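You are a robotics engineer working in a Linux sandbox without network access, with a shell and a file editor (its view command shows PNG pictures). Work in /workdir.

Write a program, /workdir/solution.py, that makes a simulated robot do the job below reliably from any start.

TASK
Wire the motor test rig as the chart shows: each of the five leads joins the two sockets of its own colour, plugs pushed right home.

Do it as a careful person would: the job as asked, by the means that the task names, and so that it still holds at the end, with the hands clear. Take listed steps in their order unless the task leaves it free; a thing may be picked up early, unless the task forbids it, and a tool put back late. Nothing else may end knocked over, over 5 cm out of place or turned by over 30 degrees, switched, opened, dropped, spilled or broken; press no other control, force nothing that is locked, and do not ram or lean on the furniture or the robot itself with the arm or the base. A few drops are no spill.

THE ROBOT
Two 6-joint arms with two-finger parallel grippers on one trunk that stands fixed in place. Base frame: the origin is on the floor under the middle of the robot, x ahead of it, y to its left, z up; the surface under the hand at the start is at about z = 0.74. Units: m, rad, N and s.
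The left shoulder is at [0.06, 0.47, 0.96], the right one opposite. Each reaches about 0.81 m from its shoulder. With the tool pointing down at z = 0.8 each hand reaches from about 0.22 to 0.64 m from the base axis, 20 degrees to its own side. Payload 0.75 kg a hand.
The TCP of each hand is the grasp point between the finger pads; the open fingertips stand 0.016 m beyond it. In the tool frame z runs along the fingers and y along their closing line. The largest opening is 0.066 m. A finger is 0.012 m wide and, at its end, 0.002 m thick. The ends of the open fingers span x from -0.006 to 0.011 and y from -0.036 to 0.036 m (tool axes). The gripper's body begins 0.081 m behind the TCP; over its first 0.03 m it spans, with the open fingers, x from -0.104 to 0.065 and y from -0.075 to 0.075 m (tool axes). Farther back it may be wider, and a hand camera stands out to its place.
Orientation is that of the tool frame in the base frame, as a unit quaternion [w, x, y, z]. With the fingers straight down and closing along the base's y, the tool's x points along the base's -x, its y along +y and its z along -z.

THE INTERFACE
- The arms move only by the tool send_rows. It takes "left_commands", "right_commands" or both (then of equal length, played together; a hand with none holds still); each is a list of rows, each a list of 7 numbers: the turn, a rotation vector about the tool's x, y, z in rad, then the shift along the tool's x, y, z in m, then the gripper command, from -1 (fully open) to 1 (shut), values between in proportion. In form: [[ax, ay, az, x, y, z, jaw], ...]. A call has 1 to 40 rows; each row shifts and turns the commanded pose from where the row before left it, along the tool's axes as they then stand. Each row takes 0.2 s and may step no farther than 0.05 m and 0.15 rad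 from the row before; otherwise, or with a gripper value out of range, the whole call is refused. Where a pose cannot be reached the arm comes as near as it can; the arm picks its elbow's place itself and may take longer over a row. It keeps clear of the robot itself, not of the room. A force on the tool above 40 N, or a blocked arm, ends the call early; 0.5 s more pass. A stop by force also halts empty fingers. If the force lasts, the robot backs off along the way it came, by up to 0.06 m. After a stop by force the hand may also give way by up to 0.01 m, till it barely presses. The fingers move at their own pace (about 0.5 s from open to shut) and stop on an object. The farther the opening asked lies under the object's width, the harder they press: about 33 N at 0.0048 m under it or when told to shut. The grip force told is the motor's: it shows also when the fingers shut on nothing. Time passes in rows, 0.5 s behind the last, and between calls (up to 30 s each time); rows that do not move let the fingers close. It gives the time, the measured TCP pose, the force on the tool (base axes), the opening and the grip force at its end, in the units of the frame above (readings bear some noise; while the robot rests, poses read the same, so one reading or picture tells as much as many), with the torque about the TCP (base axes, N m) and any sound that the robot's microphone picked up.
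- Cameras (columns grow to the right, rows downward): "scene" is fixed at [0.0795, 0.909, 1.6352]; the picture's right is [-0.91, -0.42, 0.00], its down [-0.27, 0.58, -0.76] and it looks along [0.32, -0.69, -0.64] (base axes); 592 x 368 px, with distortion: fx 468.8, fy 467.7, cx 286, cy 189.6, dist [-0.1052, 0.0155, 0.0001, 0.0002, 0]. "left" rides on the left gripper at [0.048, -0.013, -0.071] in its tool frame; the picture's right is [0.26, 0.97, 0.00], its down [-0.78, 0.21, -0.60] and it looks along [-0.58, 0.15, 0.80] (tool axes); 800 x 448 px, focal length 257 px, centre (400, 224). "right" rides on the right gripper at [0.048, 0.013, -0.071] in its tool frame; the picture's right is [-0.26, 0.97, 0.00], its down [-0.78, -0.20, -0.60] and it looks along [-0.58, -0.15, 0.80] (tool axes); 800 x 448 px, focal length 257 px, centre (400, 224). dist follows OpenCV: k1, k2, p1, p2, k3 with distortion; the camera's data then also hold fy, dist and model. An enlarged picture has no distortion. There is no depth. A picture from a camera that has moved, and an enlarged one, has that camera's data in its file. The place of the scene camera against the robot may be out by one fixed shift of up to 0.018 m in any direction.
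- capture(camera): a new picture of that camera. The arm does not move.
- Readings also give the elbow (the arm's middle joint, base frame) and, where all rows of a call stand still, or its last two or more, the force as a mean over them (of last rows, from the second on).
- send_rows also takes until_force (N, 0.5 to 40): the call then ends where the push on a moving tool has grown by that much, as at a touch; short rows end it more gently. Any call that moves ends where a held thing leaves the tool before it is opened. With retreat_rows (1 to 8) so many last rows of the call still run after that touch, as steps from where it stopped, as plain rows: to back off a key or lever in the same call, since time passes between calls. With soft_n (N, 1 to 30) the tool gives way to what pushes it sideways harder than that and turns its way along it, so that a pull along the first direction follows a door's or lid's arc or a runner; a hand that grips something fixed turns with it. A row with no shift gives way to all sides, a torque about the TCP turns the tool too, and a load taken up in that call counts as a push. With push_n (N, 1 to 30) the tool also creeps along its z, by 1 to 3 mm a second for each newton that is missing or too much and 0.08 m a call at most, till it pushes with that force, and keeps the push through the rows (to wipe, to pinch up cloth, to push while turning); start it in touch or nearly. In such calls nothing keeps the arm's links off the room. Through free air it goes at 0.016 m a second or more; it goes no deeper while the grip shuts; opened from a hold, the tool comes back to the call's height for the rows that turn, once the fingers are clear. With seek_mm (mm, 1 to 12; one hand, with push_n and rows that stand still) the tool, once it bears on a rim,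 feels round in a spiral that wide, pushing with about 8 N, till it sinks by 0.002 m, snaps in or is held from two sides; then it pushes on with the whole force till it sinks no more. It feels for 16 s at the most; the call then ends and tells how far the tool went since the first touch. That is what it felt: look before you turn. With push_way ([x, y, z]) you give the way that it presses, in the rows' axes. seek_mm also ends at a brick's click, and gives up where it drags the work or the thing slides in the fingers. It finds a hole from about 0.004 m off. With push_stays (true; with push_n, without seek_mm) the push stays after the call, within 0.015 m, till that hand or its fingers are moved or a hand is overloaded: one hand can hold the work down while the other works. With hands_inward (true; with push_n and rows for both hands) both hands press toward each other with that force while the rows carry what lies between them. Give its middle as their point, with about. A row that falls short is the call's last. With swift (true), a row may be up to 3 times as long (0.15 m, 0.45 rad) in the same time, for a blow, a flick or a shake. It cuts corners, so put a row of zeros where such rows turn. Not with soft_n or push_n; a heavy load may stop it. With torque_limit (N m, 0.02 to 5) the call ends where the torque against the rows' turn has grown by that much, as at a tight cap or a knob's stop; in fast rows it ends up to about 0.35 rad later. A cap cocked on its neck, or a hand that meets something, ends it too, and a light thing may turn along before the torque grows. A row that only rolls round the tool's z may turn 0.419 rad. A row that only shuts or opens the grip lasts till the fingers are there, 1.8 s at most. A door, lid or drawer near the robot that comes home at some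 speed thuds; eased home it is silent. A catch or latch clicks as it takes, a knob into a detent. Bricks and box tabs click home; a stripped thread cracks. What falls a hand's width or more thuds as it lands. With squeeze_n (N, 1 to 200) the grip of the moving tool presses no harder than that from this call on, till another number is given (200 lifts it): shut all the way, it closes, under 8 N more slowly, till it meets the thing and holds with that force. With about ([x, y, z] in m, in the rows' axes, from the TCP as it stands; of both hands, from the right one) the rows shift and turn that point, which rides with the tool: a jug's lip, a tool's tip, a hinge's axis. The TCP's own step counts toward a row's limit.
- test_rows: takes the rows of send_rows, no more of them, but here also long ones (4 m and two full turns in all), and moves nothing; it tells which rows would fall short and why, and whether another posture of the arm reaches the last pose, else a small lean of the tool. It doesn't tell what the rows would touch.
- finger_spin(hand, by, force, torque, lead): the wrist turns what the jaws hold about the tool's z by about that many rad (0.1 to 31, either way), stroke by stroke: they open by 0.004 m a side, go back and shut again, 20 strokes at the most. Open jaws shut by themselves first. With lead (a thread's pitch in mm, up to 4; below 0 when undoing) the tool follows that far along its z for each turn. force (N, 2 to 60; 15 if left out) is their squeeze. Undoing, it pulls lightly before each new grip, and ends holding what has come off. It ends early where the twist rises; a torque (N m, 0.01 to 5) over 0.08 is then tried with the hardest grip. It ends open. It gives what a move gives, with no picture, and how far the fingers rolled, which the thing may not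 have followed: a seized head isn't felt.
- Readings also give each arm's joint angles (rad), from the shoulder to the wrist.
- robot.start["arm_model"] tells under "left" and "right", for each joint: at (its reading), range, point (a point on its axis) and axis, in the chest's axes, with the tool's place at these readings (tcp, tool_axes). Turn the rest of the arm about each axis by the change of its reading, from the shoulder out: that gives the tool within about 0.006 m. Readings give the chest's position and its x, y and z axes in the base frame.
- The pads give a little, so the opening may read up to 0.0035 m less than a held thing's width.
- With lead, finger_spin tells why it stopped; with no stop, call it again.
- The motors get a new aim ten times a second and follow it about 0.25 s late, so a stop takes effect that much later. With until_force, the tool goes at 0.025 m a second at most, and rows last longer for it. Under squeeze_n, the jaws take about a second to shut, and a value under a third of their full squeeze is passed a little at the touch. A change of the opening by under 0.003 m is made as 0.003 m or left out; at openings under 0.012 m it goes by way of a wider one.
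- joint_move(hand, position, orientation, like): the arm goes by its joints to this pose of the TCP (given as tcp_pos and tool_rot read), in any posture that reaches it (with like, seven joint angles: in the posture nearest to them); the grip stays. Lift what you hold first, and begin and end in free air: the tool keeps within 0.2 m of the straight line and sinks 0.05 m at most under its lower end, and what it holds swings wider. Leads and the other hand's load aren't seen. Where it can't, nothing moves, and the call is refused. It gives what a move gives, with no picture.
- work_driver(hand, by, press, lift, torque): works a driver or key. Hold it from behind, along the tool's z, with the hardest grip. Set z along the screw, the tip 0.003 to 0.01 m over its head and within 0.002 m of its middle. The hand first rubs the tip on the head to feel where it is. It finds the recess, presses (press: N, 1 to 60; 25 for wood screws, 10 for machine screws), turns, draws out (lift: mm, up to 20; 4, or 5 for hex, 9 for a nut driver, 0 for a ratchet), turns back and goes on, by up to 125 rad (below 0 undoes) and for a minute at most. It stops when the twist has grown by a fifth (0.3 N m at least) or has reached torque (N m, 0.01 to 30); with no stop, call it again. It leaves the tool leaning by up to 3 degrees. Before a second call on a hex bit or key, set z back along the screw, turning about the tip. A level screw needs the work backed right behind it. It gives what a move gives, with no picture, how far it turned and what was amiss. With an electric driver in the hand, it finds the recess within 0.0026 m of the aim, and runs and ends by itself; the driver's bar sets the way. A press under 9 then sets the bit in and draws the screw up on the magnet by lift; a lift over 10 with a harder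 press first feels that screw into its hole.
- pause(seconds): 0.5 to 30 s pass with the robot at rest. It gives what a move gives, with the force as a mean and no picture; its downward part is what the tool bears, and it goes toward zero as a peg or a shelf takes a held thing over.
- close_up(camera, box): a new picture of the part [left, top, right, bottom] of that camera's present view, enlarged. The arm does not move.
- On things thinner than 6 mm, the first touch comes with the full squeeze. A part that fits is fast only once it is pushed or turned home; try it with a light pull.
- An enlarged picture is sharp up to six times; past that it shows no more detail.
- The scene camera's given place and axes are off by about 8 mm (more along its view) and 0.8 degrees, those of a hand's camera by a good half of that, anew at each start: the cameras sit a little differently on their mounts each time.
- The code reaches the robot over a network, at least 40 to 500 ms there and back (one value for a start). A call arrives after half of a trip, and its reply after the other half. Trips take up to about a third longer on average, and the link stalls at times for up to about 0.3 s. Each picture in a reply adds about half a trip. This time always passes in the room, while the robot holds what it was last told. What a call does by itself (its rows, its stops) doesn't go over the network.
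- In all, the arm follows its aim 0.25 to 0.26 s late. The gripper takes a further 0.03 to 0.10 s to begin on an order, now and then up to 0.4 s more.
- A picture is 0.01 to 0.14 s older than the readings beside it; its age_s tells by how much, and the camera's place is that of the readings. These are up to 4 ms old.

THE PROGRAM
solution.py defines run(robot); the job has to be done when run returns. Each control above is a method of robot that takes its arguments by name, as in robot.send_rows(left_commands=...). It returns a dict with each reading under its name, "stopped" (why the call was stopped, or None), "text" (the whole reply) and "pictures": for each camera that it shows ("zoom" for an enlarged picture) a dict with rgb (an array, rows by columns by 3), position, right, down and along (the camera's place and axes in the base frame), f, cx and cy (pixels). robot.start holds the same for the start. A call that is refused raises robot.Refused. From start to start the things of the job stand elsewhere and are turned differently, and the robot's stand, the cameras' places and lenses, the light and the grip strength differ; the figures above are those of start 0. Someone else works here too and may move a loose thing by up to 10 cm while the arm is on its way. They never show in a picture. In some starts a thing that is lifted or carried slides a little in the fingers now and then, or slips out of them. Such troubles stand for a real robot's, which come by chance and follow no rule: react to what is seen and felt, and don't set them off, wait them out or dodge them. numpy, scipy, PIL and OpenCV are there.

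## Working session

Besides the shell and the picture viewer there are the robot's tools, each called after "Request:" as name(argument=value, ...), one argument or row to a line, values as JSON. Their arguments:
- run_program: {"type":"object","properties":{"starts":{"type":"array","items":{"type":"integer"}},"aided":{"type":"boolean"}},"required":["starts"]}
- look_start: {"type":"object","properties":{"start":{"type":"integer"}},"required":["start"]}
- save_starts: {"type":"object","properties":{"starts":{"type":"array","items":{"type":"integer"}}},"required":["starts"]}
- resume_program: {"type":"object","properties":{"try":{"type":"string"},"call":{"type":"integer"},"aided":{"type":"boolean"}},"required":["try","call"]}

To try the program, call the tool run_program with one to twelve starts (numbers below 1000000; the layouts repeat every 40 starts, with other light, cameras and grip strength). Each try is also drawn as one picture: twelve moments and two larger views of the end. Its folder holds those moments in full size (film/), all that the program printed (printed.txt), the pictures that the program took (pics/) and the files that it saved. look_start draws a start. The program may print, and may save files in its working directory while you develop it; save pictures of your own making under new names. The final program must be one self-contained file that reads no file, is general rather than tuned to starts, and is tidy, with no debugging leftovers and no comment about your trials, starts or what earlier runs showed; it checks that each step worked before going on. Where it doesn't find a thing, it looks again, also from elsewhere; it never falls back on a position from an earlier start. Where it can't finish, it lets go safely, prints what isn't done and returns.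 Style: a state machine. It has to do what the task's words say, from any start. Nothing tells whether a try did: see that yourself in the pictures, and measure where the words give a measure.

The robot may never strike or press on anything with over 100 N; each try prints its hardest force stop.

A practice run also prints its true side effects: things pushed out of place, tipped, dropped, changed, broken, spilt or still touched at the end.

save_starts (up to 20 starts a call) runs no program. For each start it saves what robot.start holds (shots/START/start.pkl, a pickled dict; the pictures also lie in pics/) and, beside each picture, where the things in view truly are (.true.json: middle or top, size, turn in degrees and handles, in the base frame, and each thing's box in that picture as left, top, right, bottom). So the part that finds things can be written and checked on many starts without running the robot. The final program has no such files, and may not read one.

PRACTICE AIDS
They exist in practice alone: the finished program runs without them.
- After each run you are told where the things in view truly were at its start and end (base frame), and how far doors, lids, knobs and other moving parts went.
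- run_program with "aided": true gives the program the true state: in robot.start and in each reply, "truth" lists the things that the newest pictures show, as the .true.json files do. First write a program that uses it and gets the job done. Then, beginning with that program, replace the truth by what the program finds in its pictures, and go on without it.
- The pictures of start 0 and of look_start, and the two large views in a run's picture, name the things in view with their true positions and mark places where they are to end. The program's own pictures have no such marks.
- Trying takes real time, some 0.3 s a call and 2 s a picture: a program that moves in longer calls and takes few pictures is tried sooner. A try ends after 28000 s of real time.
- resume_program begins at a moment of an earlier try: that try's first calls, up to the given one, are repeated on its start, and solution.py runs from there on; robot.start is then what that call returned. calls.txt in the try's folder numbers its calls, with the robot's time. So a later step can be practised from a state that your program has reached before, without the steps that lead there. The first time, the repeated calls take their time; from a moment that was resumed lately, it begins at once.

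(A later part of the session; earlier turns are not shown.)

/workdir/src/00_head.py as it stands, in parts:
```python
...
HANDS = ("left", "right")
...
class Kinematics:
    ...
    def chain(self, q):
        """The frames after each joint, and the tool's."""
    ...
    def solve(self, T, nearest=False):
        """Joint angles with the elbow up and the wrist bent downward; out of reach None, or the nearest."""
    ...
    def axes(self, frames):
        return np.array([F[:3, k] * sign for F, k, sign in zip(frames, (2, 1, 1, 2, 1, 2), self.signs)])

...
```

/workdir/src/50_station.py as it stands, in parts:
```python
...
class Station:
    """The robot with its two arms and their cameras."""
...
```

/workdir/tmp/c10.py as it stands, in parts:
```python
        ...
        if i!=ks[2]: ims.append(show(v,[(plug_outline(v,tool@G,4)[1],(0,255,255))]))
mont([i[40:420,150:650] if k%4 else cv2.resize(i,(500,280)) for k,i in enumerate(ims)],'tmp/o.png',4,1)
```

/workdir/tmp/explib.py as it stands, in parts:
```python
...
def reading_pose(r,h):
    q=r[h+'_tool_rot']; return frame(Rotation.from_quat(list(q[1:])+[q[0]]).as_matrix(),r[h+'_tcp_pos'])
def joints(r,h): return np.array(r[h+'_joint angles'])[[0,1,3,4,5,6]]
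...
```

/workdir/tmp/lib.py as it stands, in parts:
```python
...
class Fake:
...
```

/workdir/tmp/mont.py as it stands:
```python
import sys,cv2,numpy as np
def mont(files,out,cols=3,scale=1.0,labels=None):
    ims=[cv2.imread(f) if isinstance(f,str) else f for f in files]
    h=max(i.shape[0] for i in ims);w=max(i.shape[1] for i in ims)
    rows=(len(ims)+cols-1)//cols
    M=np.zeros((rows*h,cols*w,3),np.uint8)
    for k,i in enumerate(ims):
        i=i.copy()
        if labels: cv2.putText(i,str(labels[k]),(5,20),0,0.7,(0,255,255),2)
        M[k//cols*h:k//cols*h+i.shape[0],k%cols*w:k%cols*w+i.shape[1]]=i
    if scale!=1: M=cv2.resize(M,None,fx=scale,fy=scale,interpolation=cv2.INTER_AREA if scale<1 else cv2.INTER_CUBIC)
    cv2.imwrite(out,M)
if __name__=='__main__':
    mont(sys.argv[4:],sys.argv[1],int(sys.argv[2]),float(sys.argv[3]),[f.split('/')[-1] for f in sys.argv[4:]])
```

```bash
cd /workdir && cat src/40_arm.py src/50_station.py tmp/explib.py tmp/lib.py
```

```text
# ---------------------------------------------------------------- the arms

class Arm:
    """One arm. Its joints read a little off, so it knows its pose both as read and as it really is."""

    def __init__(self, hand, start):
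        self.hand, self.side = hand, 1 if hand == "left" else -1
        self.kinematics = Kinematics(start["arm_model"][hand], np.array(start["chest position"]))
        self.take(start)
        self.command, self.jaw = self.read, -1.0
        view = View(start["pictures"][hand])
        self.lens = inverse(self.read) @ view.read
        self.mount, self.mount_share = find_mount(view, self.lens, self.width)
        self.errors = np.zeros(12)
        self.optics = view.f[0], view.centre + 0.5, np.array([view.width, view.height])

    def take(self, reply):
        w, x, y, z = reply[self.hand + "_tool_rot"]
        self.read = frame(Rotation.from_quat([x, y, z, w]).as_matrix(), reply[self.hand + "_tcp_pos"])
        self.width = reply[self.hand + "_gripper_width"]
        self.force = np.array(reply[self.hand + "_ft_force"])

    @property
    def camera(self):
        """The camera's frame in the tool's."""
        return nudge(self.errors[6:]) @ self.mount

    @property
    def joints(self):
        return self.kinematics.solve(self.read, True) + self.errors[:6]

    @property
    def pose(self):
        return self.kinematics.forward(self.joints)

    def as_read(self, pose):
        return self.kinematics.forward(self.kinematics.solve(pose, True) - self.errors[:6])

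    def ease(self, pose):
        """How far the nearest joint is from its limit at this pose, in rad; below zero out of reach."""
        q = self.kinematics.solve(pose)
        if q is None:
            return -1.0
        low, high = self.kinematics.limits.T
        return min((q - low).min(), (high - q).min(), q[2] - 0.4, q[4] - 0.15)

    def window(self, target, size):
        """The part of the camera's picture that shows `size` metres round a target."""
        f, centre, whole = self.optics
        local = apply(inverse(self.pose @ self.camera), target)
        half = whole * np.clip(f * size / max(local[2], 0.01) / whole[1], 1 / 12, 1 / 2)
        middle = np.clip(centre + f * local[:2] / max(local[2], 0.01), half, whole - half)
        return [float(edge) for edge in (*(middle - half), *(middle + half))]

    def camera_slopes(self, q):
        """The camera's frame at these joint readings, and how each of the errors turns and shifts it."""
        frames = self.kinematics.chain(q + self.errors[:6])
        tool = frames[-1]
        axes = np.vstack([self.kinematics.axes(frames), tool[:3, :3].T])
        camera = tool @ self.camera
        return camera, slopes(camera, axes, [F[:3, 3] for F in frames] + [tool[:3, 3]] * 2, tool[:3, :3].T)


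def slopes(T, axes, pivots, ways):
    """How the frame T turns and shifts, in its own axes, with turns about `axes` and shifts along `ways`."""
    turns = np.vstack([axes, np.zeros_like(ways)])
    shifts = np.vstack([np.cross(axes, T[:3, 3] - np.array(pivots)), ways])
    return np.hstack([turns @ T[:3, :3], shifts @ T[:3, :3]]).T


class Calibration:
    """The rig's place and both arms' errors, fitted to all the views of the rig so far."""
    SPREAD = np.r_[0.05, 0.1, 0.1, 0.002, np.tile([0.02, 0.02, 0.02, 0.05, 0.03, 0.05] + [0.006] * 3 + [0.0012] * 3, 2)]
    NOISE = np.diag([0.002] * 3 + [0.0006] * 3) ** 2

    def __init__(self, arms, rig):
        self.arms, self.sights = arms, []
        self.prior = np.r_[0, rig[:2, 3], TABLE + SOCKET_HEIGHT, np.zeros(24)]
        self.x, self.covariance = self.prior, np.diag(self.SPREAD ** 2)

    @property
    def rig(self):
        return frame(rot(Z * self.x[0]), self.x[1:4])

    def predict(self, arm, q):
        """The camera's frame in the rig's, and its slopes."""
        camera, by_arm = arm.camera_slopes(q)
        J, k = np.zeros((6, 28)), 4 + 12 * HANDS.index(arm.hand)
        J[:, :4], J[:, k:k + 12] = -slopes(camera, [Z], [self.x[1:4]], np.eye(3)), by_arm
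        return inverse(self.rig) @ camera, J

    def doubt(self, arm, q):
        """Covariance of the camera's frame against the rig."""
        J = self.predict(arm, q)[1]
        return J @ self.covariance @ J.T + self.NOISE

    def add(self, arm, q, camera, covariance):
        """Take in one more view, unless it goes against the others."""
        seen = inverse(self.rig) @ camera
        miss = difference(self.predict(arm, q)[0], seen)
        if miss @ np.linalg.solve(self.doubt(arm, q) + covariance, miss) > 40:
            return False
        self.sights.append((arm, q, seen, np.linalg.inv(covariance + self.NOISE)))
        for _ in range(3):
            H, g = np.diag(self.SPREAD ** -2), (self.prior - self.x) / self.SPREAD ** 2
            for arm, q, seen, weight in self.sights:
                predicted, J = self.predict(arm, q)
                miss = difference(predicted, seen)
                if seen is not self.sights[-1][2] or _:
                    weight = weight / (1 + miss @ weight @ miss / 20)
                H, g = H + J.T @ weight @ J, g + J.T @ weight @ miss
            self.covariance = np.linalg.inv(H)
            self.x = self.x + self.covariance @ g
            for hand, errors in zip(HANDS, self.x[4:].reshape(2, 12)):
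                self.arms[hand].errors = errors
        return True


# ---------------------------------------------------------------- moving and looking

def aimed(arm, target, heading, tilt, distance, pixel, roll=0.0):
    """The pose that shows `target` at a distance in the direction `pixel` (right, down; per unit along)."""
    R = tool_axes(heading, tilt, roll)
    return frame(R, target - R @ apply(arm.camera, distance * unit([*pixel, 1])))


class Station:
    """The robot with its two arms and their cameras."""

    def __init__(self, robot):
        self.robot = robot
        self.arms = {hand: Arm(hand, robot.start) for hand in HANDS}
        self.calibration = None

    @property
    def rig(self):
        return self.calibration.rig

    def send(self, arm, rows, **options):
        reply = self.robot.send_rows(**{arm.hand + "_commands": [[*map(float, row), arm.jaw] for row in rows]}, **options)
        for each in self.arms.values():
            each.take(reply)
        if reply["stopped"] or "push_n" in options:
            arm.command = arm.read
        return reply

    def steer(self, arm, commands, rest=0, **options):
        """Lead the commanded pose through these poses. True if the arm wasn't stopped."""
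        rows = []
        for command in commands:
            n = int(np.ceil(max(*np.divide(gap(arm.command, command), (0.048, 0.145)), 1)))
            steps = [blend(arm.command, command, k / n) for k in range(n + 1)]
            rows += [difference(a, b) for a, b in zip(steps, steps[1:])]
            arm.command = command
        rows += [np.zeros(6)] * rest
        return not any(self.send(arm, rows[k:k + 40], **options)["stopped"] for k in range(0, len(rows), 40))

    def move(self, arm, *poses, step=0.035, rest=1, **options):
        start, path = arm.pose, []
        for pose in poses:
            path += arm.kinematics.way(start, pose, step)
            start = pose
        return self.steer(arm, [arm.as_read(pose) for pose in path], rest, **options)

    def look(self, arm, target=None, size=0.0):
        """A picture from a hand, whole or enlarged to show `size` metres round a target."""
        if target is None:
            picture = self.robot.capture(camera=arm.hand)["pictures"][arm.hand]
        else:
            picture = self.robot.close_up(camera=arm.hand, box=arm.window(target, size))["pictures"]["zoom"]
        view = View(picture)
        view.joints = arm.kinematics.solve(view.read @ inverse(arm.lens), True)
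        self.place(view, arm)
        return view

    def place(self, view, arm):
        tool = arm.kinematics.forward(view.joints + arm.errors[:6])
        view.T = tool @ arm.camera
        view.hide([apply(tool @ nudge(arm.errors[6:]), solid) for solid in finger_solids(arm.width)], 0.0007)

    def calibrate(self, view, arm):
        """Use the rig in a picture to correct its camera and the arms' errors. True if that went well."""
        guess, distance = view.T, np.linalg.norm(view.T[:3, 3] - self.rig[:3, 3])
        doubt = np.diag(self.calibration.doubt(arm, view.joints))
        reach = 2.5 * np.sqrt(doubt[:2].sum() * distance ** 2 + doubt[3:5].sum())
        if reach > 0.015:
            found = search_rig(view, self.rig[2, 3])
            if found:
                view.T, reach = self.rig @ inverse(found[0]) @ found[1], 0.004
        covariance = fit_rig(view, self.rig, min(reach, 0.02), (0.03, 0.01))
        if covariance is not None and view.rig_share > 0.7 and self.calibration.add(arm, view.joints, view.T, covariance):
            return True
        view.T = guess
        return False
import pickle
np.set_printoptions(precision=4,suppress=True,linewidth=160)
def reading_pose(r,h):
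    q=r[h+'_tool_rot']; return frame(Rotation.from_quat(list(q[1:])+[q[0]]).as_matrix(),r[h+'_tcp_pos'])
def joints(r,h): return np.array(r[h+'_joint angles'])[[0,1,3,4,5,6]]
class Rec:
    """records all calls"""
    def __init__(s,robot): s._r=robot; s.start=robot.start; s.Refused=robot.Refused; s.log=[]; s.st=None; s.truth=robot.start.get('truth')
    def __getattr__(s,n):
        f=getattr(s._r,n)
        def g(**k):
            r=f(**k); d=dict(r); 
            if r.get('truth'): s.truth=r['truth']
            s.log.append(dict(name=n,args=k,reply=d,cmd=s.st and {h:a.command for h,a in s.st.arms.items()})); return r
        return g
    def save(s): pickle.dump(dict(start=dict(s.start),log=s.log),open('log.pkl','wb'))
def survey(st,hands=HANDS):
    for a in st.arms.values():
        st.move(a,frame(tool_axes(0,0),[0.28,0.42*a.side,1.0]))
    for a in [st.arms[h] for h in hands]:
        s=a.side
        st.move(a,aimed(a,np.array([0.5,0,0.78]),-20*s*DEG,35*DEG,0.36,(0.04,-0.5)),rest=3); v=st.look(a)
        if st.calibration is None:
            rig,T=search_rig(v,TABLE+SOCKET_HEIGHT); st.calibration=Calibration(st.arms,rig)
        ok=[st.calibrate(v,a)]
        cands=[]
        for x,y,z,hd,tl in itertools.product((0.1,0.17,0.24),(0,0.12,0.24),(0.05,0.1),(-90,-45,0,45,90),(20,35)):
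            T=frame(tool_axes(hd*DEG,tl*DEG),[st.rig[0,3]-x,y*s,st.rig[2,3]+z])
            if a.ease(T)>0.15 and (sample(v.free,v.project(apply(st.rig,SOCKET_POINTS),T@a.camera))>0).sum()>=5: cands.append(T)
        for k in range(5):
            T=max(cands,key=lambda T:np.linalg.slogdet(st.calibration.doubt(a,a.kinematics.solve(T)))[1])
            cands=[c for c in cands if c is not T]
            st.move(a,T,rest=3); v=st.look(a); g=v.T; ok.append(st.calibrate(v,a))
        print(ok,st.calibration.x[:4],np.round(a.errors*1000,1))
        st.move(a,shifted(a.pose,0.08*Z),frame(tool_axes(0,0),[0.28,0.42*a.side,1.0]))
def true_plugs(truth):
    out=[]
    for t in truth:
        if t['name'].endswith('plug'):
            c=t['name'].split()[0]; ends=[e for l in truth if l['name']==c+' lead' for e in l['corners']]
            if not ends: continue
            e=min(ends,key=lambda e:np.linalg.norm(np.subtract(e,t['centre']))); d=np.subtract(t['centre'],e)
            hd=np.arctan2(d[1],d[0]); out.append((c,plug_frame(np.array(t['centre'])+0.011*unit(d*[1,1,0]),hd)))
    return out
def settle(st,a,T,tol=0.0007,n=6,quiet=True):
    goal=a.kinematics.solve(a.as_read(T)); band=np.array([6,9,9,10,8,9])*1e-3
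    for k in range(n):
        q=a.kinematics.solve(a.read); e=goal-q
        if not quiet: print('   settle',np.round((T-a.pose)[:3,3]*1000,1),np.round(e*1000,1))
        if gap(T,a.pose)[0]<tol: break
        c=a.kinematics.solve(a.command,True); lag=c-q
        want=np.where(abs(e)>0.001,e+np.sign(e)*np.maximum(band,lag*np.sign(e)),lag)
        st.steer(a,[a.kinematics.forward(q+want)],rest=1)
    return np.round((a.pose-T)[:3,3]*1000,1),k
import glob,sys,pickle,os,time
import numpy as np
np.set_printoptions(precision=4,suppress=True,linewidth=160)
for _f in sorted(glob.glob('/workdir/src/*.py'))+['/workdir/tmp/explib.py']:
    exec(compile(open(_f).read(),_f,'exec'),globals())
sys.path.insert(0,'/workdir/tmp')
from mont import mont
def campose(p): return frame(np.array([p['right'],p['down'],p['along']]).T,p['position'])
class Fake:
    def __init__(s,start): s.start=start
def replay(run,upto=27):
    """station calibrated from the first survey pictures of a log"""
    D=pickle.load(open(f'runs/{run}/log.pkl','rb')); st=Station(Fake(D['start']))
    for i in range(upto):
        if D['log'][i]['name']=='capture' and D['log'][i]['args']['camera']!='scene':
            v,a=logview(st,D,i)
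            if st.calibration is None: rig,T=search_rig(v,TABLE+SOCKET_HEIGHT); st.calibration=Calibration(st.arms,rig)
            st.calibrate(v,a)
    return st,D
def logview(st,D,i):
    c=D['log'][i]; a=st.arms[c['args']['camera']]
    r=[k['reply'] for k in D['log'][:i] if 'left_tcp_pos' in k['reply']][-1]
    for b in st.arms.values(): b.take(r)
    v=View(list(c['reply']['pictures'].values())[0]); v.joints=a.kinematics.solve(v.read@inverse(a.lens),True); st.place(v,a); return v,a
def show(v,pts=(),mask=True):
    im=(np.clip(v.rgb,0,1)**0.7*255).astype(np.uint8)[:,:,::-1].copy()
    if mask: cv2.drawContours(im,cv2.findContours((v.free<.5).astype(np.uint8),cv2.RETR_LIST,cv2.CHAIN_APPROX_NONE)[0],-1,(255,0,255),1)
    for uv,c in pts:
        for p in np.reshape(uv,(-1,2)):
            if np.all(np.abs(p)<5000): cv2.circle(im,(int(round(p[0]*16)),int(round(p[1]*16))),12,c,-1,cv2.LINE_AA,4)
    return im[::-1,::-1].copy()
```

```bash
cd /workdir && cat tmp/e4.py; echo ------; cat tmp/e5.py; python3 - <<'E'
import json
t=json.load(open('shots/0/pics/000_scene.true.json')) if True else None
print(json.dumps(t)[:4000])
E
ls shots/0 shots/0/pics
```

```text
def run(robot):
    robot=Rec(robot)
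    try: go(robot)
    finally: robot.save()
def brief(r): return ' | '.join(l for l in r['text'].split('\n') if not l.startswith(('left_','right_','chest','clock')) and 'joints allow' not in l)
def go(robot):
    st=robot.st=Station(robot); survey(st)
    robot.capture(camera='scene'); plugs=true_plugs(robot.truth)
    best=None
    for c,P in plugs:
        for k,(sc,_,y) in enumerate(SOCKETS):
            if sc!=c or P[0,3]>st.rig[0,3]-0.06 or abs(np.cos(heading_of(P)))>0.4: continue
            S=st.rig@frame(p=[0,y,0])
            for a in st.arms.values():
                for tilt in(25,30):
                    R=tool_axes(0,tilt*DEG); G=frame(R,np.array([-0.015,0,-0.0047])-R@[0.009,0,0.015])
                    e=min(a.ease(P@G),a.ease(S@G),a.ease(shifted(P@G,0.08*Z)))
                    if best is None or e>best[0]: best=(e,c,P,S,a,G,tilt,k)
    e,c,P,S,a,G,tilt,k=best; print(e,c,P[:3,3],heading_of(P)/DEG,a.hand,tilt,k,a.mount[:3,3])
    P[2,3]=st.rig[2,3]-0.0372+PLUG_RADIUS
    st.move(a,shifted(P@G,0.12*Z),shifted(P@G,0.05*Z),rest=3); st.look(a); st.look(a,P[:3,3],0.04)
    a.jaw=0.25; st.move(a,shifted(P@G,0.012*Z),rest=2); print(settle(st,a,shifted(P@G,0.012*Z),quiet=False))
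    st.move(a,shifted(P@G,0.004*Z),rest=2); print(settle(st,a,P@G,quiet=False),a.force)
    a.jaw=1; st.steer(a,[],rest=5); print('width',a.width,np.round((a.pose-P@G)[:3,3]*1000,1)); G=inverse(P)@a.pose; G[1,3]=0; st.look(a,P[:3,3]-0.01*P[:3,0],0.03)
    pre=S@frame(p=[-0.021,0,0])@G
    st.move(a,shifted(a.pose,0.07*Z),shifted(pre,[-0.03,0,0.04]),shifted(pre,-0.01*X),rest=2); print('width',a.width)
    way=[float(x) for x in G[:3,:3].T@X]
    for dy,dz,mode in((0,0,'seek'),(2,0,'seek'),(0,2,'seek'),(-3,-2,'seek'),(0,0,'push'),(1.5,0,'push'),(0,0,'seek')):
        print(mode,dy,dz,settle(st,a,shifted(pre,[0,dy/1000,dz/1000])))
        st.look(a); st.look(a,apply(a.pose@inverse(G),[-0.01,0,0]),0.03); t=robot.log[-3]['reply']['clock']
        r=st.send(a,[np.zeros(6)]*(3 if mode=='seek' else 15),push_n=20,push_way=way,**(dict(seek_mm=4) if mode=='seek' else {})); print('  ',brief(r),r['clock']-t); print('  ',np.round((a.pose-S@G)[:3,3]*1000,1),a.force,a.width)
        st.look(a,apply(a.pose@inverse(G),[-0.01,0,0]),0.03)
        if len(robot.log)>0 and (dy,dz,mode)==(0,0,'seek') and hasattr(st,'again'): break
        st.again=1
        for i in range(5):
            st.steer(a,[shifted(a.command,-0.008*X)],rest=0); print('     pull',np.round((a.pose-S@G)[:3,3]*1000,1),a.force)
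            if (a.pose-S@G)[0,3]<-0.024: break
    a.jaw=0.25; st.steer(a,[],rest=3); st.look(a,S[:3,3]-0.01*X,0.03)
    st.move(a,shifted(a.pose,[-0.01,0,0.05]),rest=2); a.jaw=-1; st.steer(a,[],rest=3); st.look(a); st.look(a,S[:3,3]-0.02*X,0.04)
    st.move(a,aimed(a,S[:3,3],-a.side*60*DEG,20*DEG,0.14,(0,-0.3)),rest=3); st.look(a); st.look(a,S[:3,3]-0.02*X,0.04); print(S[:3,3])
    robot.capture(camera='scene')
------
def run(robot):
    robot=Rec(robot)
    try: go(robot)
    finally: robot.save()
def brief(r): return ' | '.join(l for l in r['text'].split('\n') if not l.startswith(('left_','right_','chest','clock')) and 'joints allow' not in l)
def jm(st,a,T):
    q=a.kinematics.solve(T); x,y,z,w=Rotation.from_matrix(T[:3,:3]).as_quat()
    r=st.robot.joint_move(hand=a.hand,position=[float(v) for v in T[:3,3]],orientation=[float(v) for v in (w,x,y,z)],like=[float(v) for v in np.insert(q,2,0)])
    a.take(r); a.command=T; return r
def go(robot):
    st=robot.st=Station(robot); rng=np.random.default_rng(0)
    st.move(st.arms['right'],frame(tool_axes(0,0),[0.28,-0.42,1.0]))
    a=st.arms['left']; K=a.kinematics
    T=frame(tool_axes(0,25*DEG),[0.45,0.12,0.9]); r=jm(st,a,T); print(brief(r),r['clock']); q0=K.solve(T)
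    for k in range(3): st.steer(a,[],rest=3)
    for s in list(range(0,24,2))+list(range(24,-24,-2))+list(range(-24,1,2)):
        st.steer(a,[K.forward(q0+s*1e-3)],rest=3)
    for k in range(8):
        q=q0+rng.uniform(-.05,.05,6)
        st.steer(a,[K.forward(q+s*1e-3*np.array([1,1,-1,1,1,1])) for s in (20,20,-16,-16,13,13,-10,-10,8,8,-6,-6,4,4,-2,-2,0)],rest=3)
    for k in range(12):
        q=q0+rng.uniform(-.05,.05,6); sg=np.array([1,1,-1,1,1,1])*(1 if k<6 else -1)
        st.steer(a,[K.forward(q-s*1e-3*sg) for s in (25,25,20,15,10,6,3,0)],rest=4)
    st.steer(a,[K.forward(q0+.3)],rest=0)
    for k in range(5): st.steer(a,[],rest=1)
    robot.pause(seconds=10)
{"time_s": 0.0, "things": [{"name": "blue lead", "centre": [0.299, 0.099, 0.742], "corners": [[0.287, 0.242, 0.745], [0.312, -0.045, 0.745], [0.312, -0.045, 0.745], [0.287, 0.242, 0.745]], "top_z": 0.745, "box": [327, 202, 356, 276]}, {"name": "blue plug", "centre": [0.285, 0.267, 0.745], "size": [0.011, 0.011, 0.054], "yaw": 6.0, "tilt": 90, "foot_top_z": [0.74, 0.751], "box": [320, 276, 328, 295]}, {"name": "blue plug", "centre": [0.314, -0.07, 0.745], "size": [0.011, 0.011, 0.054], "yaw": 5.0, "tilt": 90, "foot_top_z": [0.74, 0.751], "box": [354, 190, 361, 202]}, {"name": "red lead", "centre": [0.344, 0.046, 0.742], "corners": [[0.328, 0.189, 0.745], [0.36, -0.097, 0.745], [0.36, -0.097, 0.745], [0.328, 0.189, 0.745]], "top_z": 0.745, "box": [318, 186, 346, 256]}, {"name": "red plug", "centre": [0.325, 0.214, 0.745], "size": [0.011, 0.011, 0.054], "yaw": -180.0, "tilt": 90, "foot_top_z": [0.74, 0.751], "box": [313, 255, 320, 273]}, {"name": "red plug", "centre": [0.363, -0.122, 0.745], "size": [0.011, 0.011, 0.054], "yaw": -10.0, "tilt": 90, "foot_top_z": [0.74, 0.751], "box": [344, 175, 350, 187]}, {"name":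 "green lead", "centre": [0.431, -0.106, 0.742], "corners": [[0.424, 0.038, 0.745], [0.439, -0.249, 0.745], [0.439, -0.249, 0.745], [0.424, 0.038, 0.745]], "top_z": 0.745, "box": [306, 151, 338, 207]}, {"name": "green plug", "centre": [0.422, 0.063, 0.745], "size": [0.011, 0.011, 0.054], "yaw": -177.0, "tilt": 90, "foot_top_z": [0.74, 0.751], "box": [300, 207, 308, 221]}, {"name": "green plug", "centre": [0.44, -0.274, 0.745], "size": [0.011, 0.011, 0.054], "yaw": 4.0, "tilt": 90, "foot_top_z": [0.74, 0.751], "box": [337, 143, 343, 152]}, {"name": "black lead", "centre": [0.453, 0.155, 0.742], "corners": [[0.408, 0.291, 0.745], [0.5, 0.019, 0.745], [0.5, 0.019, 0.745], [0.408, 0.291, 0.745]], "top_z": 0.745, "box": [271, 197, 286, 275]}, {"name": "black plug", "centre": [0.4, 0.315, 0.745], "size": [0.011, 0.011, 0.054], "yaw": -162.0, "tilt": 90, "foot_top_z": [0.74, 0.751], "box": [267, 275, 274, 294]}, {"name": "black plug", "centre": [0.508, -0.005, 0.745], "size": [0.011, 0.011, 0.054], "yaw": 20.0, "tilt": 90, "foot_top_z": [0.74, 0.751], "box": [283, 184, 289, 197]}, {"name": "yellow lead", "centre": [0.435, 0.052, 0.742], "corners": [[0.409, 0.194, 0.745], [0.461, -0.09, 0.745], [0.461, -0.09, 0.745], [0.409, 0.194, 0.745]], "top_z": 0.745, "box": [288, 178, 313, 247]}, {"name": "yellow plug", "centre": [0.404, 0.218, 0.745], "size": [0.011, 0.011, 0.054], "yaw": -171.0, "tilt": 90, "foot_top_z": [0.74, 0.751], "box": [282, 246, 290, 263]}, {"name": "yellow plug", "centre": [0.466, -0.114, 0.745], "size": [0.011, 0.011, 0.054], "yaw": 47.0, "tilt": 90, "foot_top_z": [0.74, 0.751], "box": [311, 167, 316, 179]}, {"name": "scrap tray", "centre": [0.5, -0.425, 0.751], "size": [0.1, 0.1, 0.022], "yaw": -90.0, "tilt": 0, "foot_top_z": [0.74, 0.762], "box": [325, 114, 346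, 131]}]}
shots/0:
pics
start.pkl

shots/0/pics:
000_left.json
000_left.png
000_left.true.json
000_right.json
000_right.png
000_right.true.json
000_scene.json
000_scene.png
000_scene.true.json
```

View /workdir/start0/pics/000_scene.png

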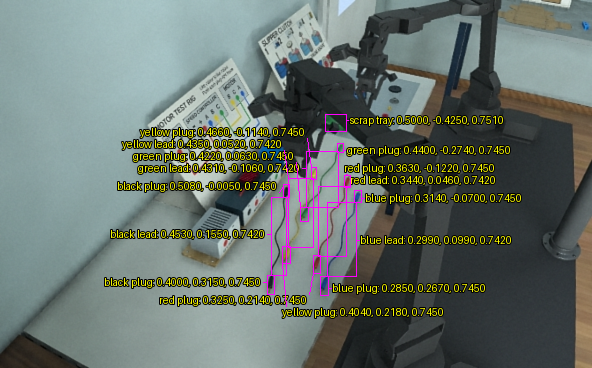

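View /workdir/runs/008_start7/film.png

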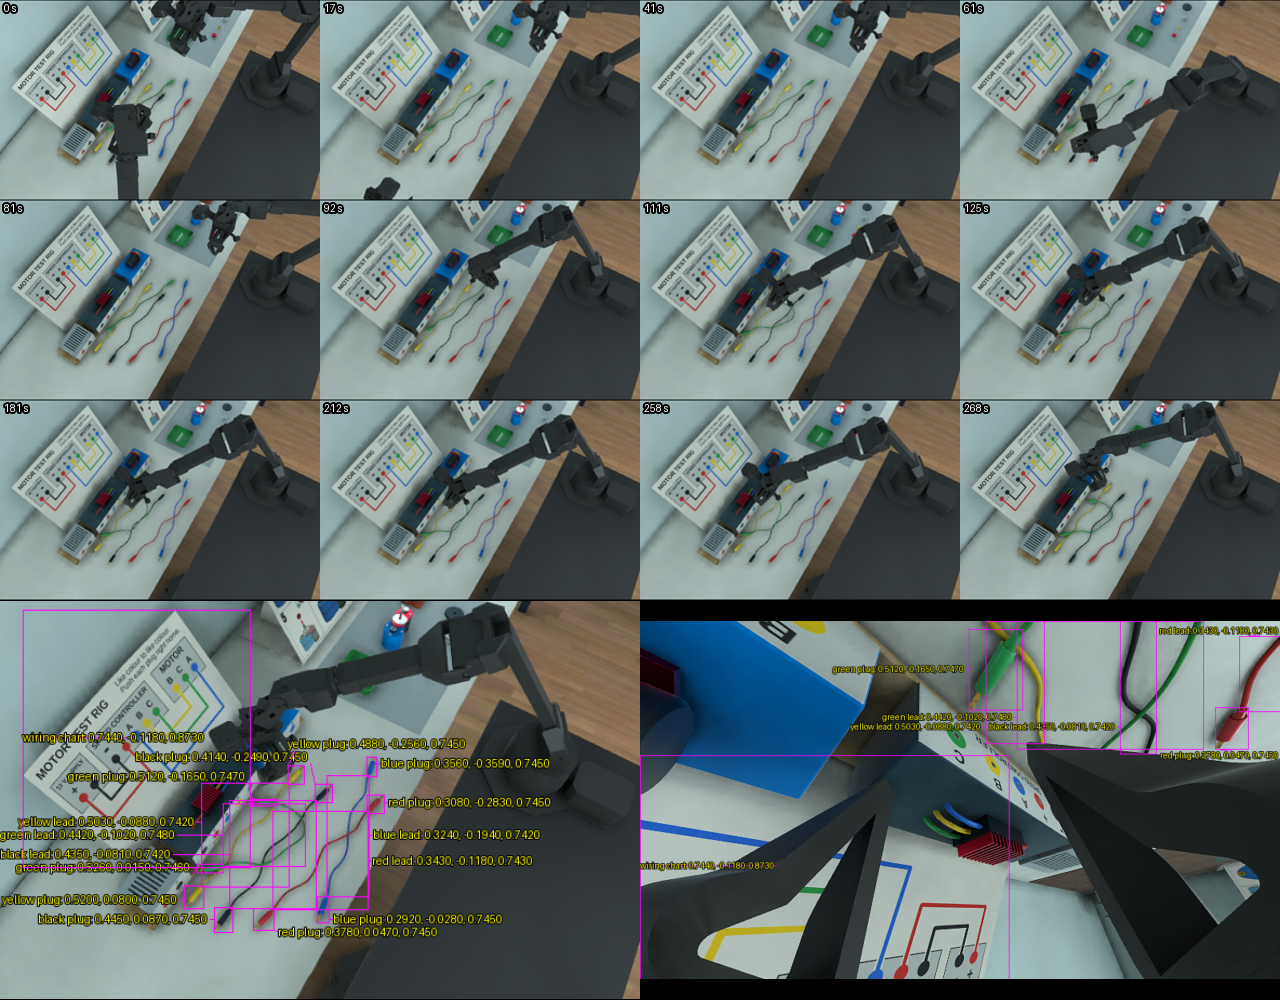

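```bash
cd /workdir && cat tmp/c3.py; cat > tmp/d1.py <<'E'
exec(open('tmp/lib.py').read())
for run in ('009_start0','009_start7','008_start0','008_start4'):
    D=pickle.load(open(f'runs/{run}/log.pkl','rb')); st=Station(Fake(D['start']))
    for h in HANDS:
        K=st.arms[h].kinematics; L=[];Tq=[]
        for c in D['log']:
            r=c['reply']
            if c['name']!='send_rows' or h+'_commands' not in c['args'] or r['stopped'] or 'push_n' in c['args']: continue
            q=joints(r,h); qc=K.solve(c['cmd'][h],True); fr=K.chain(q); ax=K.axes(fr)
            Jv=np.cross(ax,[fr[-1][:3,3]-F[:3,3] for F in fr[:6]])
            tau=Jv@np.array(r[h+'_ft_force'])+ax@np.array(r[h+'_ft_torque'])
            if np.abs(qc-q).max()<0.15: L.append(qc-q); Tq.append(tau)
        L=np.array(L);Tq=np.array(Tq)
        if len(L)<25: continue
        print(run,h,len(L))
        for j in range(6):
            p=np.polyfit(L[:,j],Tq[:,j],1); print('  ',j,'k %.1f off %.2f resid %.3f  lag pct'%(p[0],p[1],np.std(Tq[:,j]-np.polyval(p,L[:,j]))),np.round(np.percentile(L[:,j],[2,15,50,85,98])*1000,1))
E
python3 tmp/d1.py
```

```text
exec(open('tmp/lib.py').read())
D=pickle.load(open(sys.argv[1]+'/log.pkl','rb')); st=D['start']
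kin={h:Kinematics(st['arm_model'][h],np.array(st['chest position'])) for h in HANDS}
last={}
for i,c in enumerate(D['log']):
    if c['name']!='send_rows': continue
    h=[k for k in c['args'] if 'commands' in k][0].split('_')[0]; r=c['reply']
    q=joints(r,h); qc=kin[h].solve(c['cmd'][h],True)
    print(i,h[0],len(c['args'][h+'_commands']),'q',np.round(q,2),'dq',np.round((q-last.get(h,q))*1000).astype(int),'lag',np.round((qc-q)*1000,1),r['stopped'] or '',[l for l in r['text'].split('\n') if 'reach' in l]); last[h]=q
009_start0 left 77
   0 k -48.1 off 0.13 resid 0.402  lag pct [-5.7 -3.8  2.3  5.3 87.3]
   1 k -88.0 off -1.45 resid 0.785  lag pct [-33.2 -31.1 -16.2  -7.2 141.8]
   2 k -160.3 off -1.27 resid 1.147  lag pct [-17.5 -11.2  -7.2  -1.2  46.8]
   3 k -21.4 off -0.06 resid 0.210  lag pct [ -9.5  -6.9  -2.8   1.8 146.2]
   4 k 10.0 off -0.12 resid 0.901  lag pct [-10.4  -6.8  -2.3   1.1  25.1]
   5 k 15.2 off -0.02 resid 0.127  lag pct [-2.7  0.   2.6  6.6 15.6]
009_start7 left 77
   0 k -48.8 off 0.19 resid 0.419  lag pct [-5.6 -4.5  0.2  6.2 91.2]
   1 k -92.4 off -1.54 resid 0.787  lag pct [-33.2 -31.2 -21.2  -9.2 139.8]
   2 k -179.6 off -1.82 resid 1.086  lag pct [-20.9 -14.5  -7.5  -1.6  44.5]
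   3 k -22.3 off -0.05 resid 0.242  lag pct [-10.2  -6.7  -2.7   0.4 149.3]
   4 k -4.9 off -0.33 resid 0.955  lag pct [-8.7 -5.8 -1.6  3.  35.4]
   5 k 10.4 off -0.02 resid 0.137  lag pct [-3.7 -1.6  3.3  9.3 22.3]
008_start0 right 96
   0 k 24.4 off 0.20 resid 1.263  lag pct [-7.9 -6.3  4.8  8.  67.5]
   1 k -40.3 off 0.23 resid 1.164  lag pct [-20.4 -18.2 -10.5  11.4  16.7]
   2 k -138.5 off 0.06 resid 1.906  lag pct [-15.  -10.2   4.9  12.2  27.2]
   3 k 10.1 off 0.08 resid 0.342  lag pct [-14.8 -10.2  -1.4  10.9  33.3]
   4 k 1.4 off -0.38 resid 1.643  lag pct [-9.7 -3.2  1.1  7.5 21.4]
   5 k -5.5 off 0.01 resid 0.054  lag pct [-11.5  -7.1   4.   10.8  14. ]
008_start4 left 90
   0 k 1.9 off 0.35 resid 1.012  lag pct [-7.3 -2.7  7.3 56.6 69.3]
   1 k -28.7 off 0.07 resid 1.022  lag pct [-25.2 -19.7 -11.9   7.1  26.1]
   2 k -82.9 off 0.09 resid 1.671  lag pct [-13.7  -4.7   9.   27.4  35.3]
   3 k -4.1 off 0.06 resid 0.356  lag pct [-8.9 -2.9  7.  30.9 49.8]
   4 k -10.4 off -0.43 resid 1.066  lag pct [-12.   -5.2   3.7  26.5  36. ]
   5 k -2.6 off -0.02 resid 0.079  lag pct [-13.9  -5.2   2.1  12.3  19.1]
```

```bash
cd /workdir && cat > tmp/d2.py <<'E'
exec(open('tmp/lib.py').read())
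import matplotlib; matplotlib.use('Agg'); import matplotlib.pyplot as plt
fig,ax=plt.subplots(2,6,figsize=(15,5))
for k,run in enumerate(('009_start0','009_start7')):
    D=pickle.load(open(f'runs/{run}/log.pkl','rb')); st=Station(Fake(D['start'])); h='left'; K=st.arms[h].kinematics
    C=[];Q=[]
    for c in D['log'][4:54]:
        r=c['reply']; C.append(K.solve(c['cmd'][h])); Q.append(K.solve(reading_pose(r,h)))
    C=np.array(C);Q=np.array(Q)
    for j in range(6): ax[k,j].plot((C[:,j]-C[0,j])*1e3,(Q[:,j]-C[0,j])*1e3,'.-'); ax[k,j].grid()
    print(K.hand,K.fore,K.upper,K.limits)
plt.tight_layout(); plt.savefig('tmp/o.png',dpi=80)
E
python3 tmp/d2.py
```

```text
Traceback (most recent call last):
  File "/workdir/tmp/d2.py", line 2, in <module>
    import matplotlib; matplotlib.use('Agg'); import matplotlib.pyplot as plt
    ^^^^^^^^^^^^^^^^^
ModuleNotFoundError: No module named 'matplotlib'
```

View /workdir/tmp/o.png

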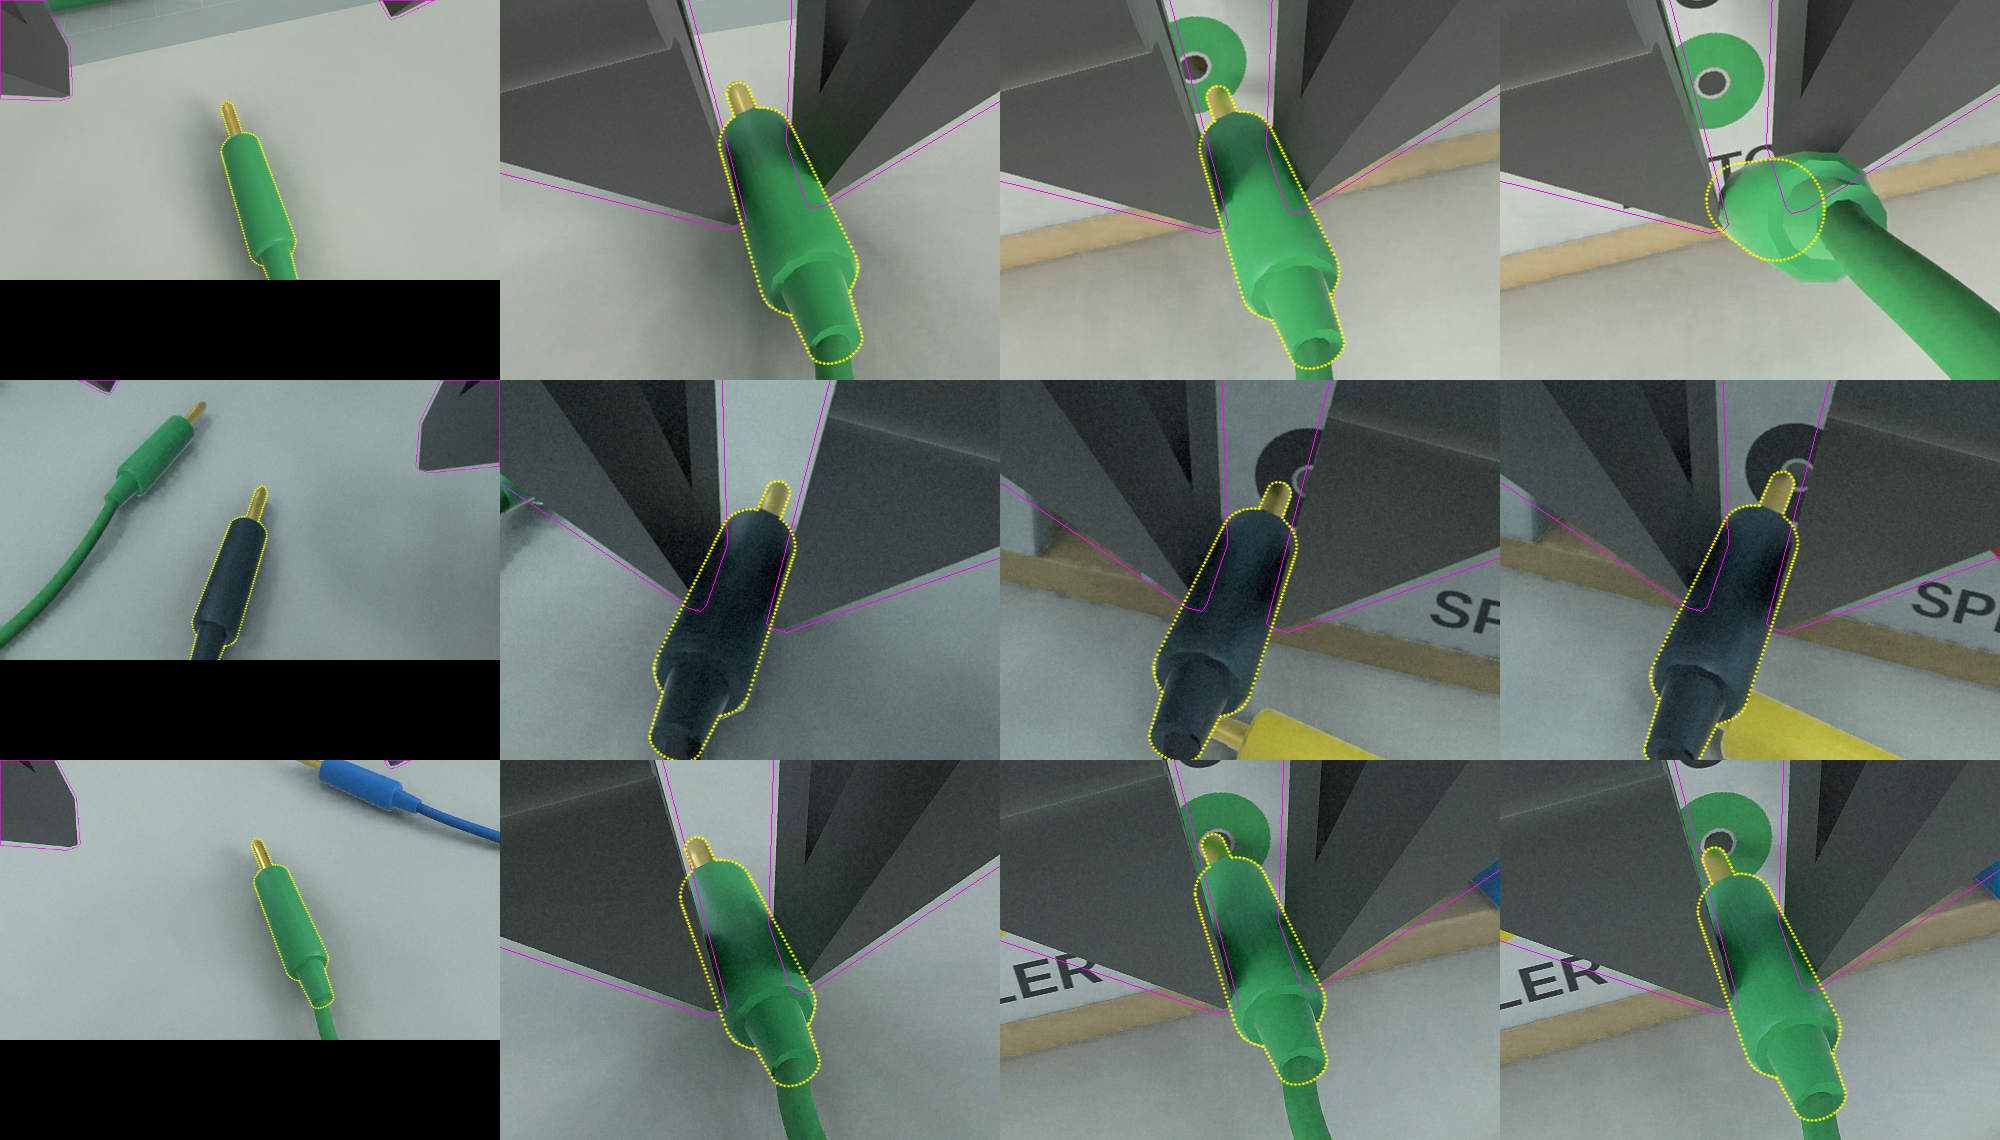

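```bash
cd /workdir && cat > tmp/d2.py <<'E'
exec(open('tmp/lib.py').read())
for k,run in enumerate(('009_start7',)):
    D=pickle.load(open(f'runs/{run}/log.pkl','rb')); st=Station(Fake(D['start'])); h='left'; K=st.arms[h].kinematics
    C=[];Q=[]
    for c in D['log'][4:54]:
        r=c['reply']; C.append(K.solve(c['cmd'][h])); Q.append(K.solve(reading_pose(r,h)))
    C=np.array(C);Q=np.array(Q)
    print('cmd',' '.join('%4d'%round(x) for x in (C[:,0]-C[0,0])*1e3))
    for j in range(6): print(' q%d'%j,' '.join('%4.0f'%x for x in (Q[:,j]-C[0,j])*1e3))
    print(K.hand,K.fore,K.upper,K.limits.T,C[0])
E
python3 tmp/d2.py
```

```text
cmd    0    0    2    4    6    8   10   12   14   16   18   20   22   24   22   20   18   16   14   12   10    8    6    4    2    0   -2   -4   -6   -8  -10  -12  -14  -16  -18  -20  -22  -24  -22  -20  -18  -16  -14  -12  -10   -8   -6   -4   -2    0
 q0    3    2    3    1    2    2    5    6    8    9   10   14   15   19   19   20   19   19   17   16   14   11   11   11    8    4    3   -0   -3   -2   -5   -6   -8  -13  -14  -15  -18  -20  -20  -20  -20  -20  -20  -19  -16  -13  -11   -8   -6   -4
 q1   30   30   30   29   30   29   29   29   29   29   31   30   30   35   36   36   35   34   35   36   35   35   34   34   33   32   31   29   26   26   22   20   18   17   13   13   10   11   10    9    9    8    8    7    8    8    8    8    8    8
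 q2    6    7    8    9    8   13   14   15   15   20   21   26   28   27   25   25   26   28   26   24   22   18   19   16   17   16   14    8    8    7    4    3    2   -1   -0   -8   -8  -10  -10   -9  -11   -9   -7   -6   -7   -6   -6   -1   -1    2
 q3    6    6    3    4    9   10   13   17   18   17   21   21   19   23   25   21   23   21   20   11   10   11   10    4    2    7    3    0   -7   -9   -5   -9  -15  -14  -17  -16  -13  -20  -20  -20  -19  -13  -15  -10   -8   -6   -4   -2   -0   -0
 q4   -2   -2    1    3    6    2    9   16   13   12   22   15   20   26   25   26   27   15   14   16   12    8   10   10    0    4    3   -2  -10   -4   -6   -8  -13  -13  -17  -10  -16  -18  -20  -20  -20  -18  -19  -19  -10   -5   -0   -5    5    1
 q5   -8   -9    3   -1    1    1    2    4    5   12   11   15   17   17   18   19   18   15   15   14   14   10   10    7   11    2   -0   -2   -6   -3  -11  -12  -12  -14  -18  -20  -22  -20  -20  -20  -19  -21  -18  -16  -16  -15  -11   -9   -6   -3
0.1997631052001413 0.30004673954611927 [ 0.0595 -0.      0.3   ] [[-3.0543 -1.8151  0.0349 -3.0543 -1.8326 -3.0543]
 [ 3.0543  1.2217  3.1067  3.0543  2.1991  3.0543]] [ 0.8532  0.4718  1.5075 -0.4157  0.9084  1.0693]
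```

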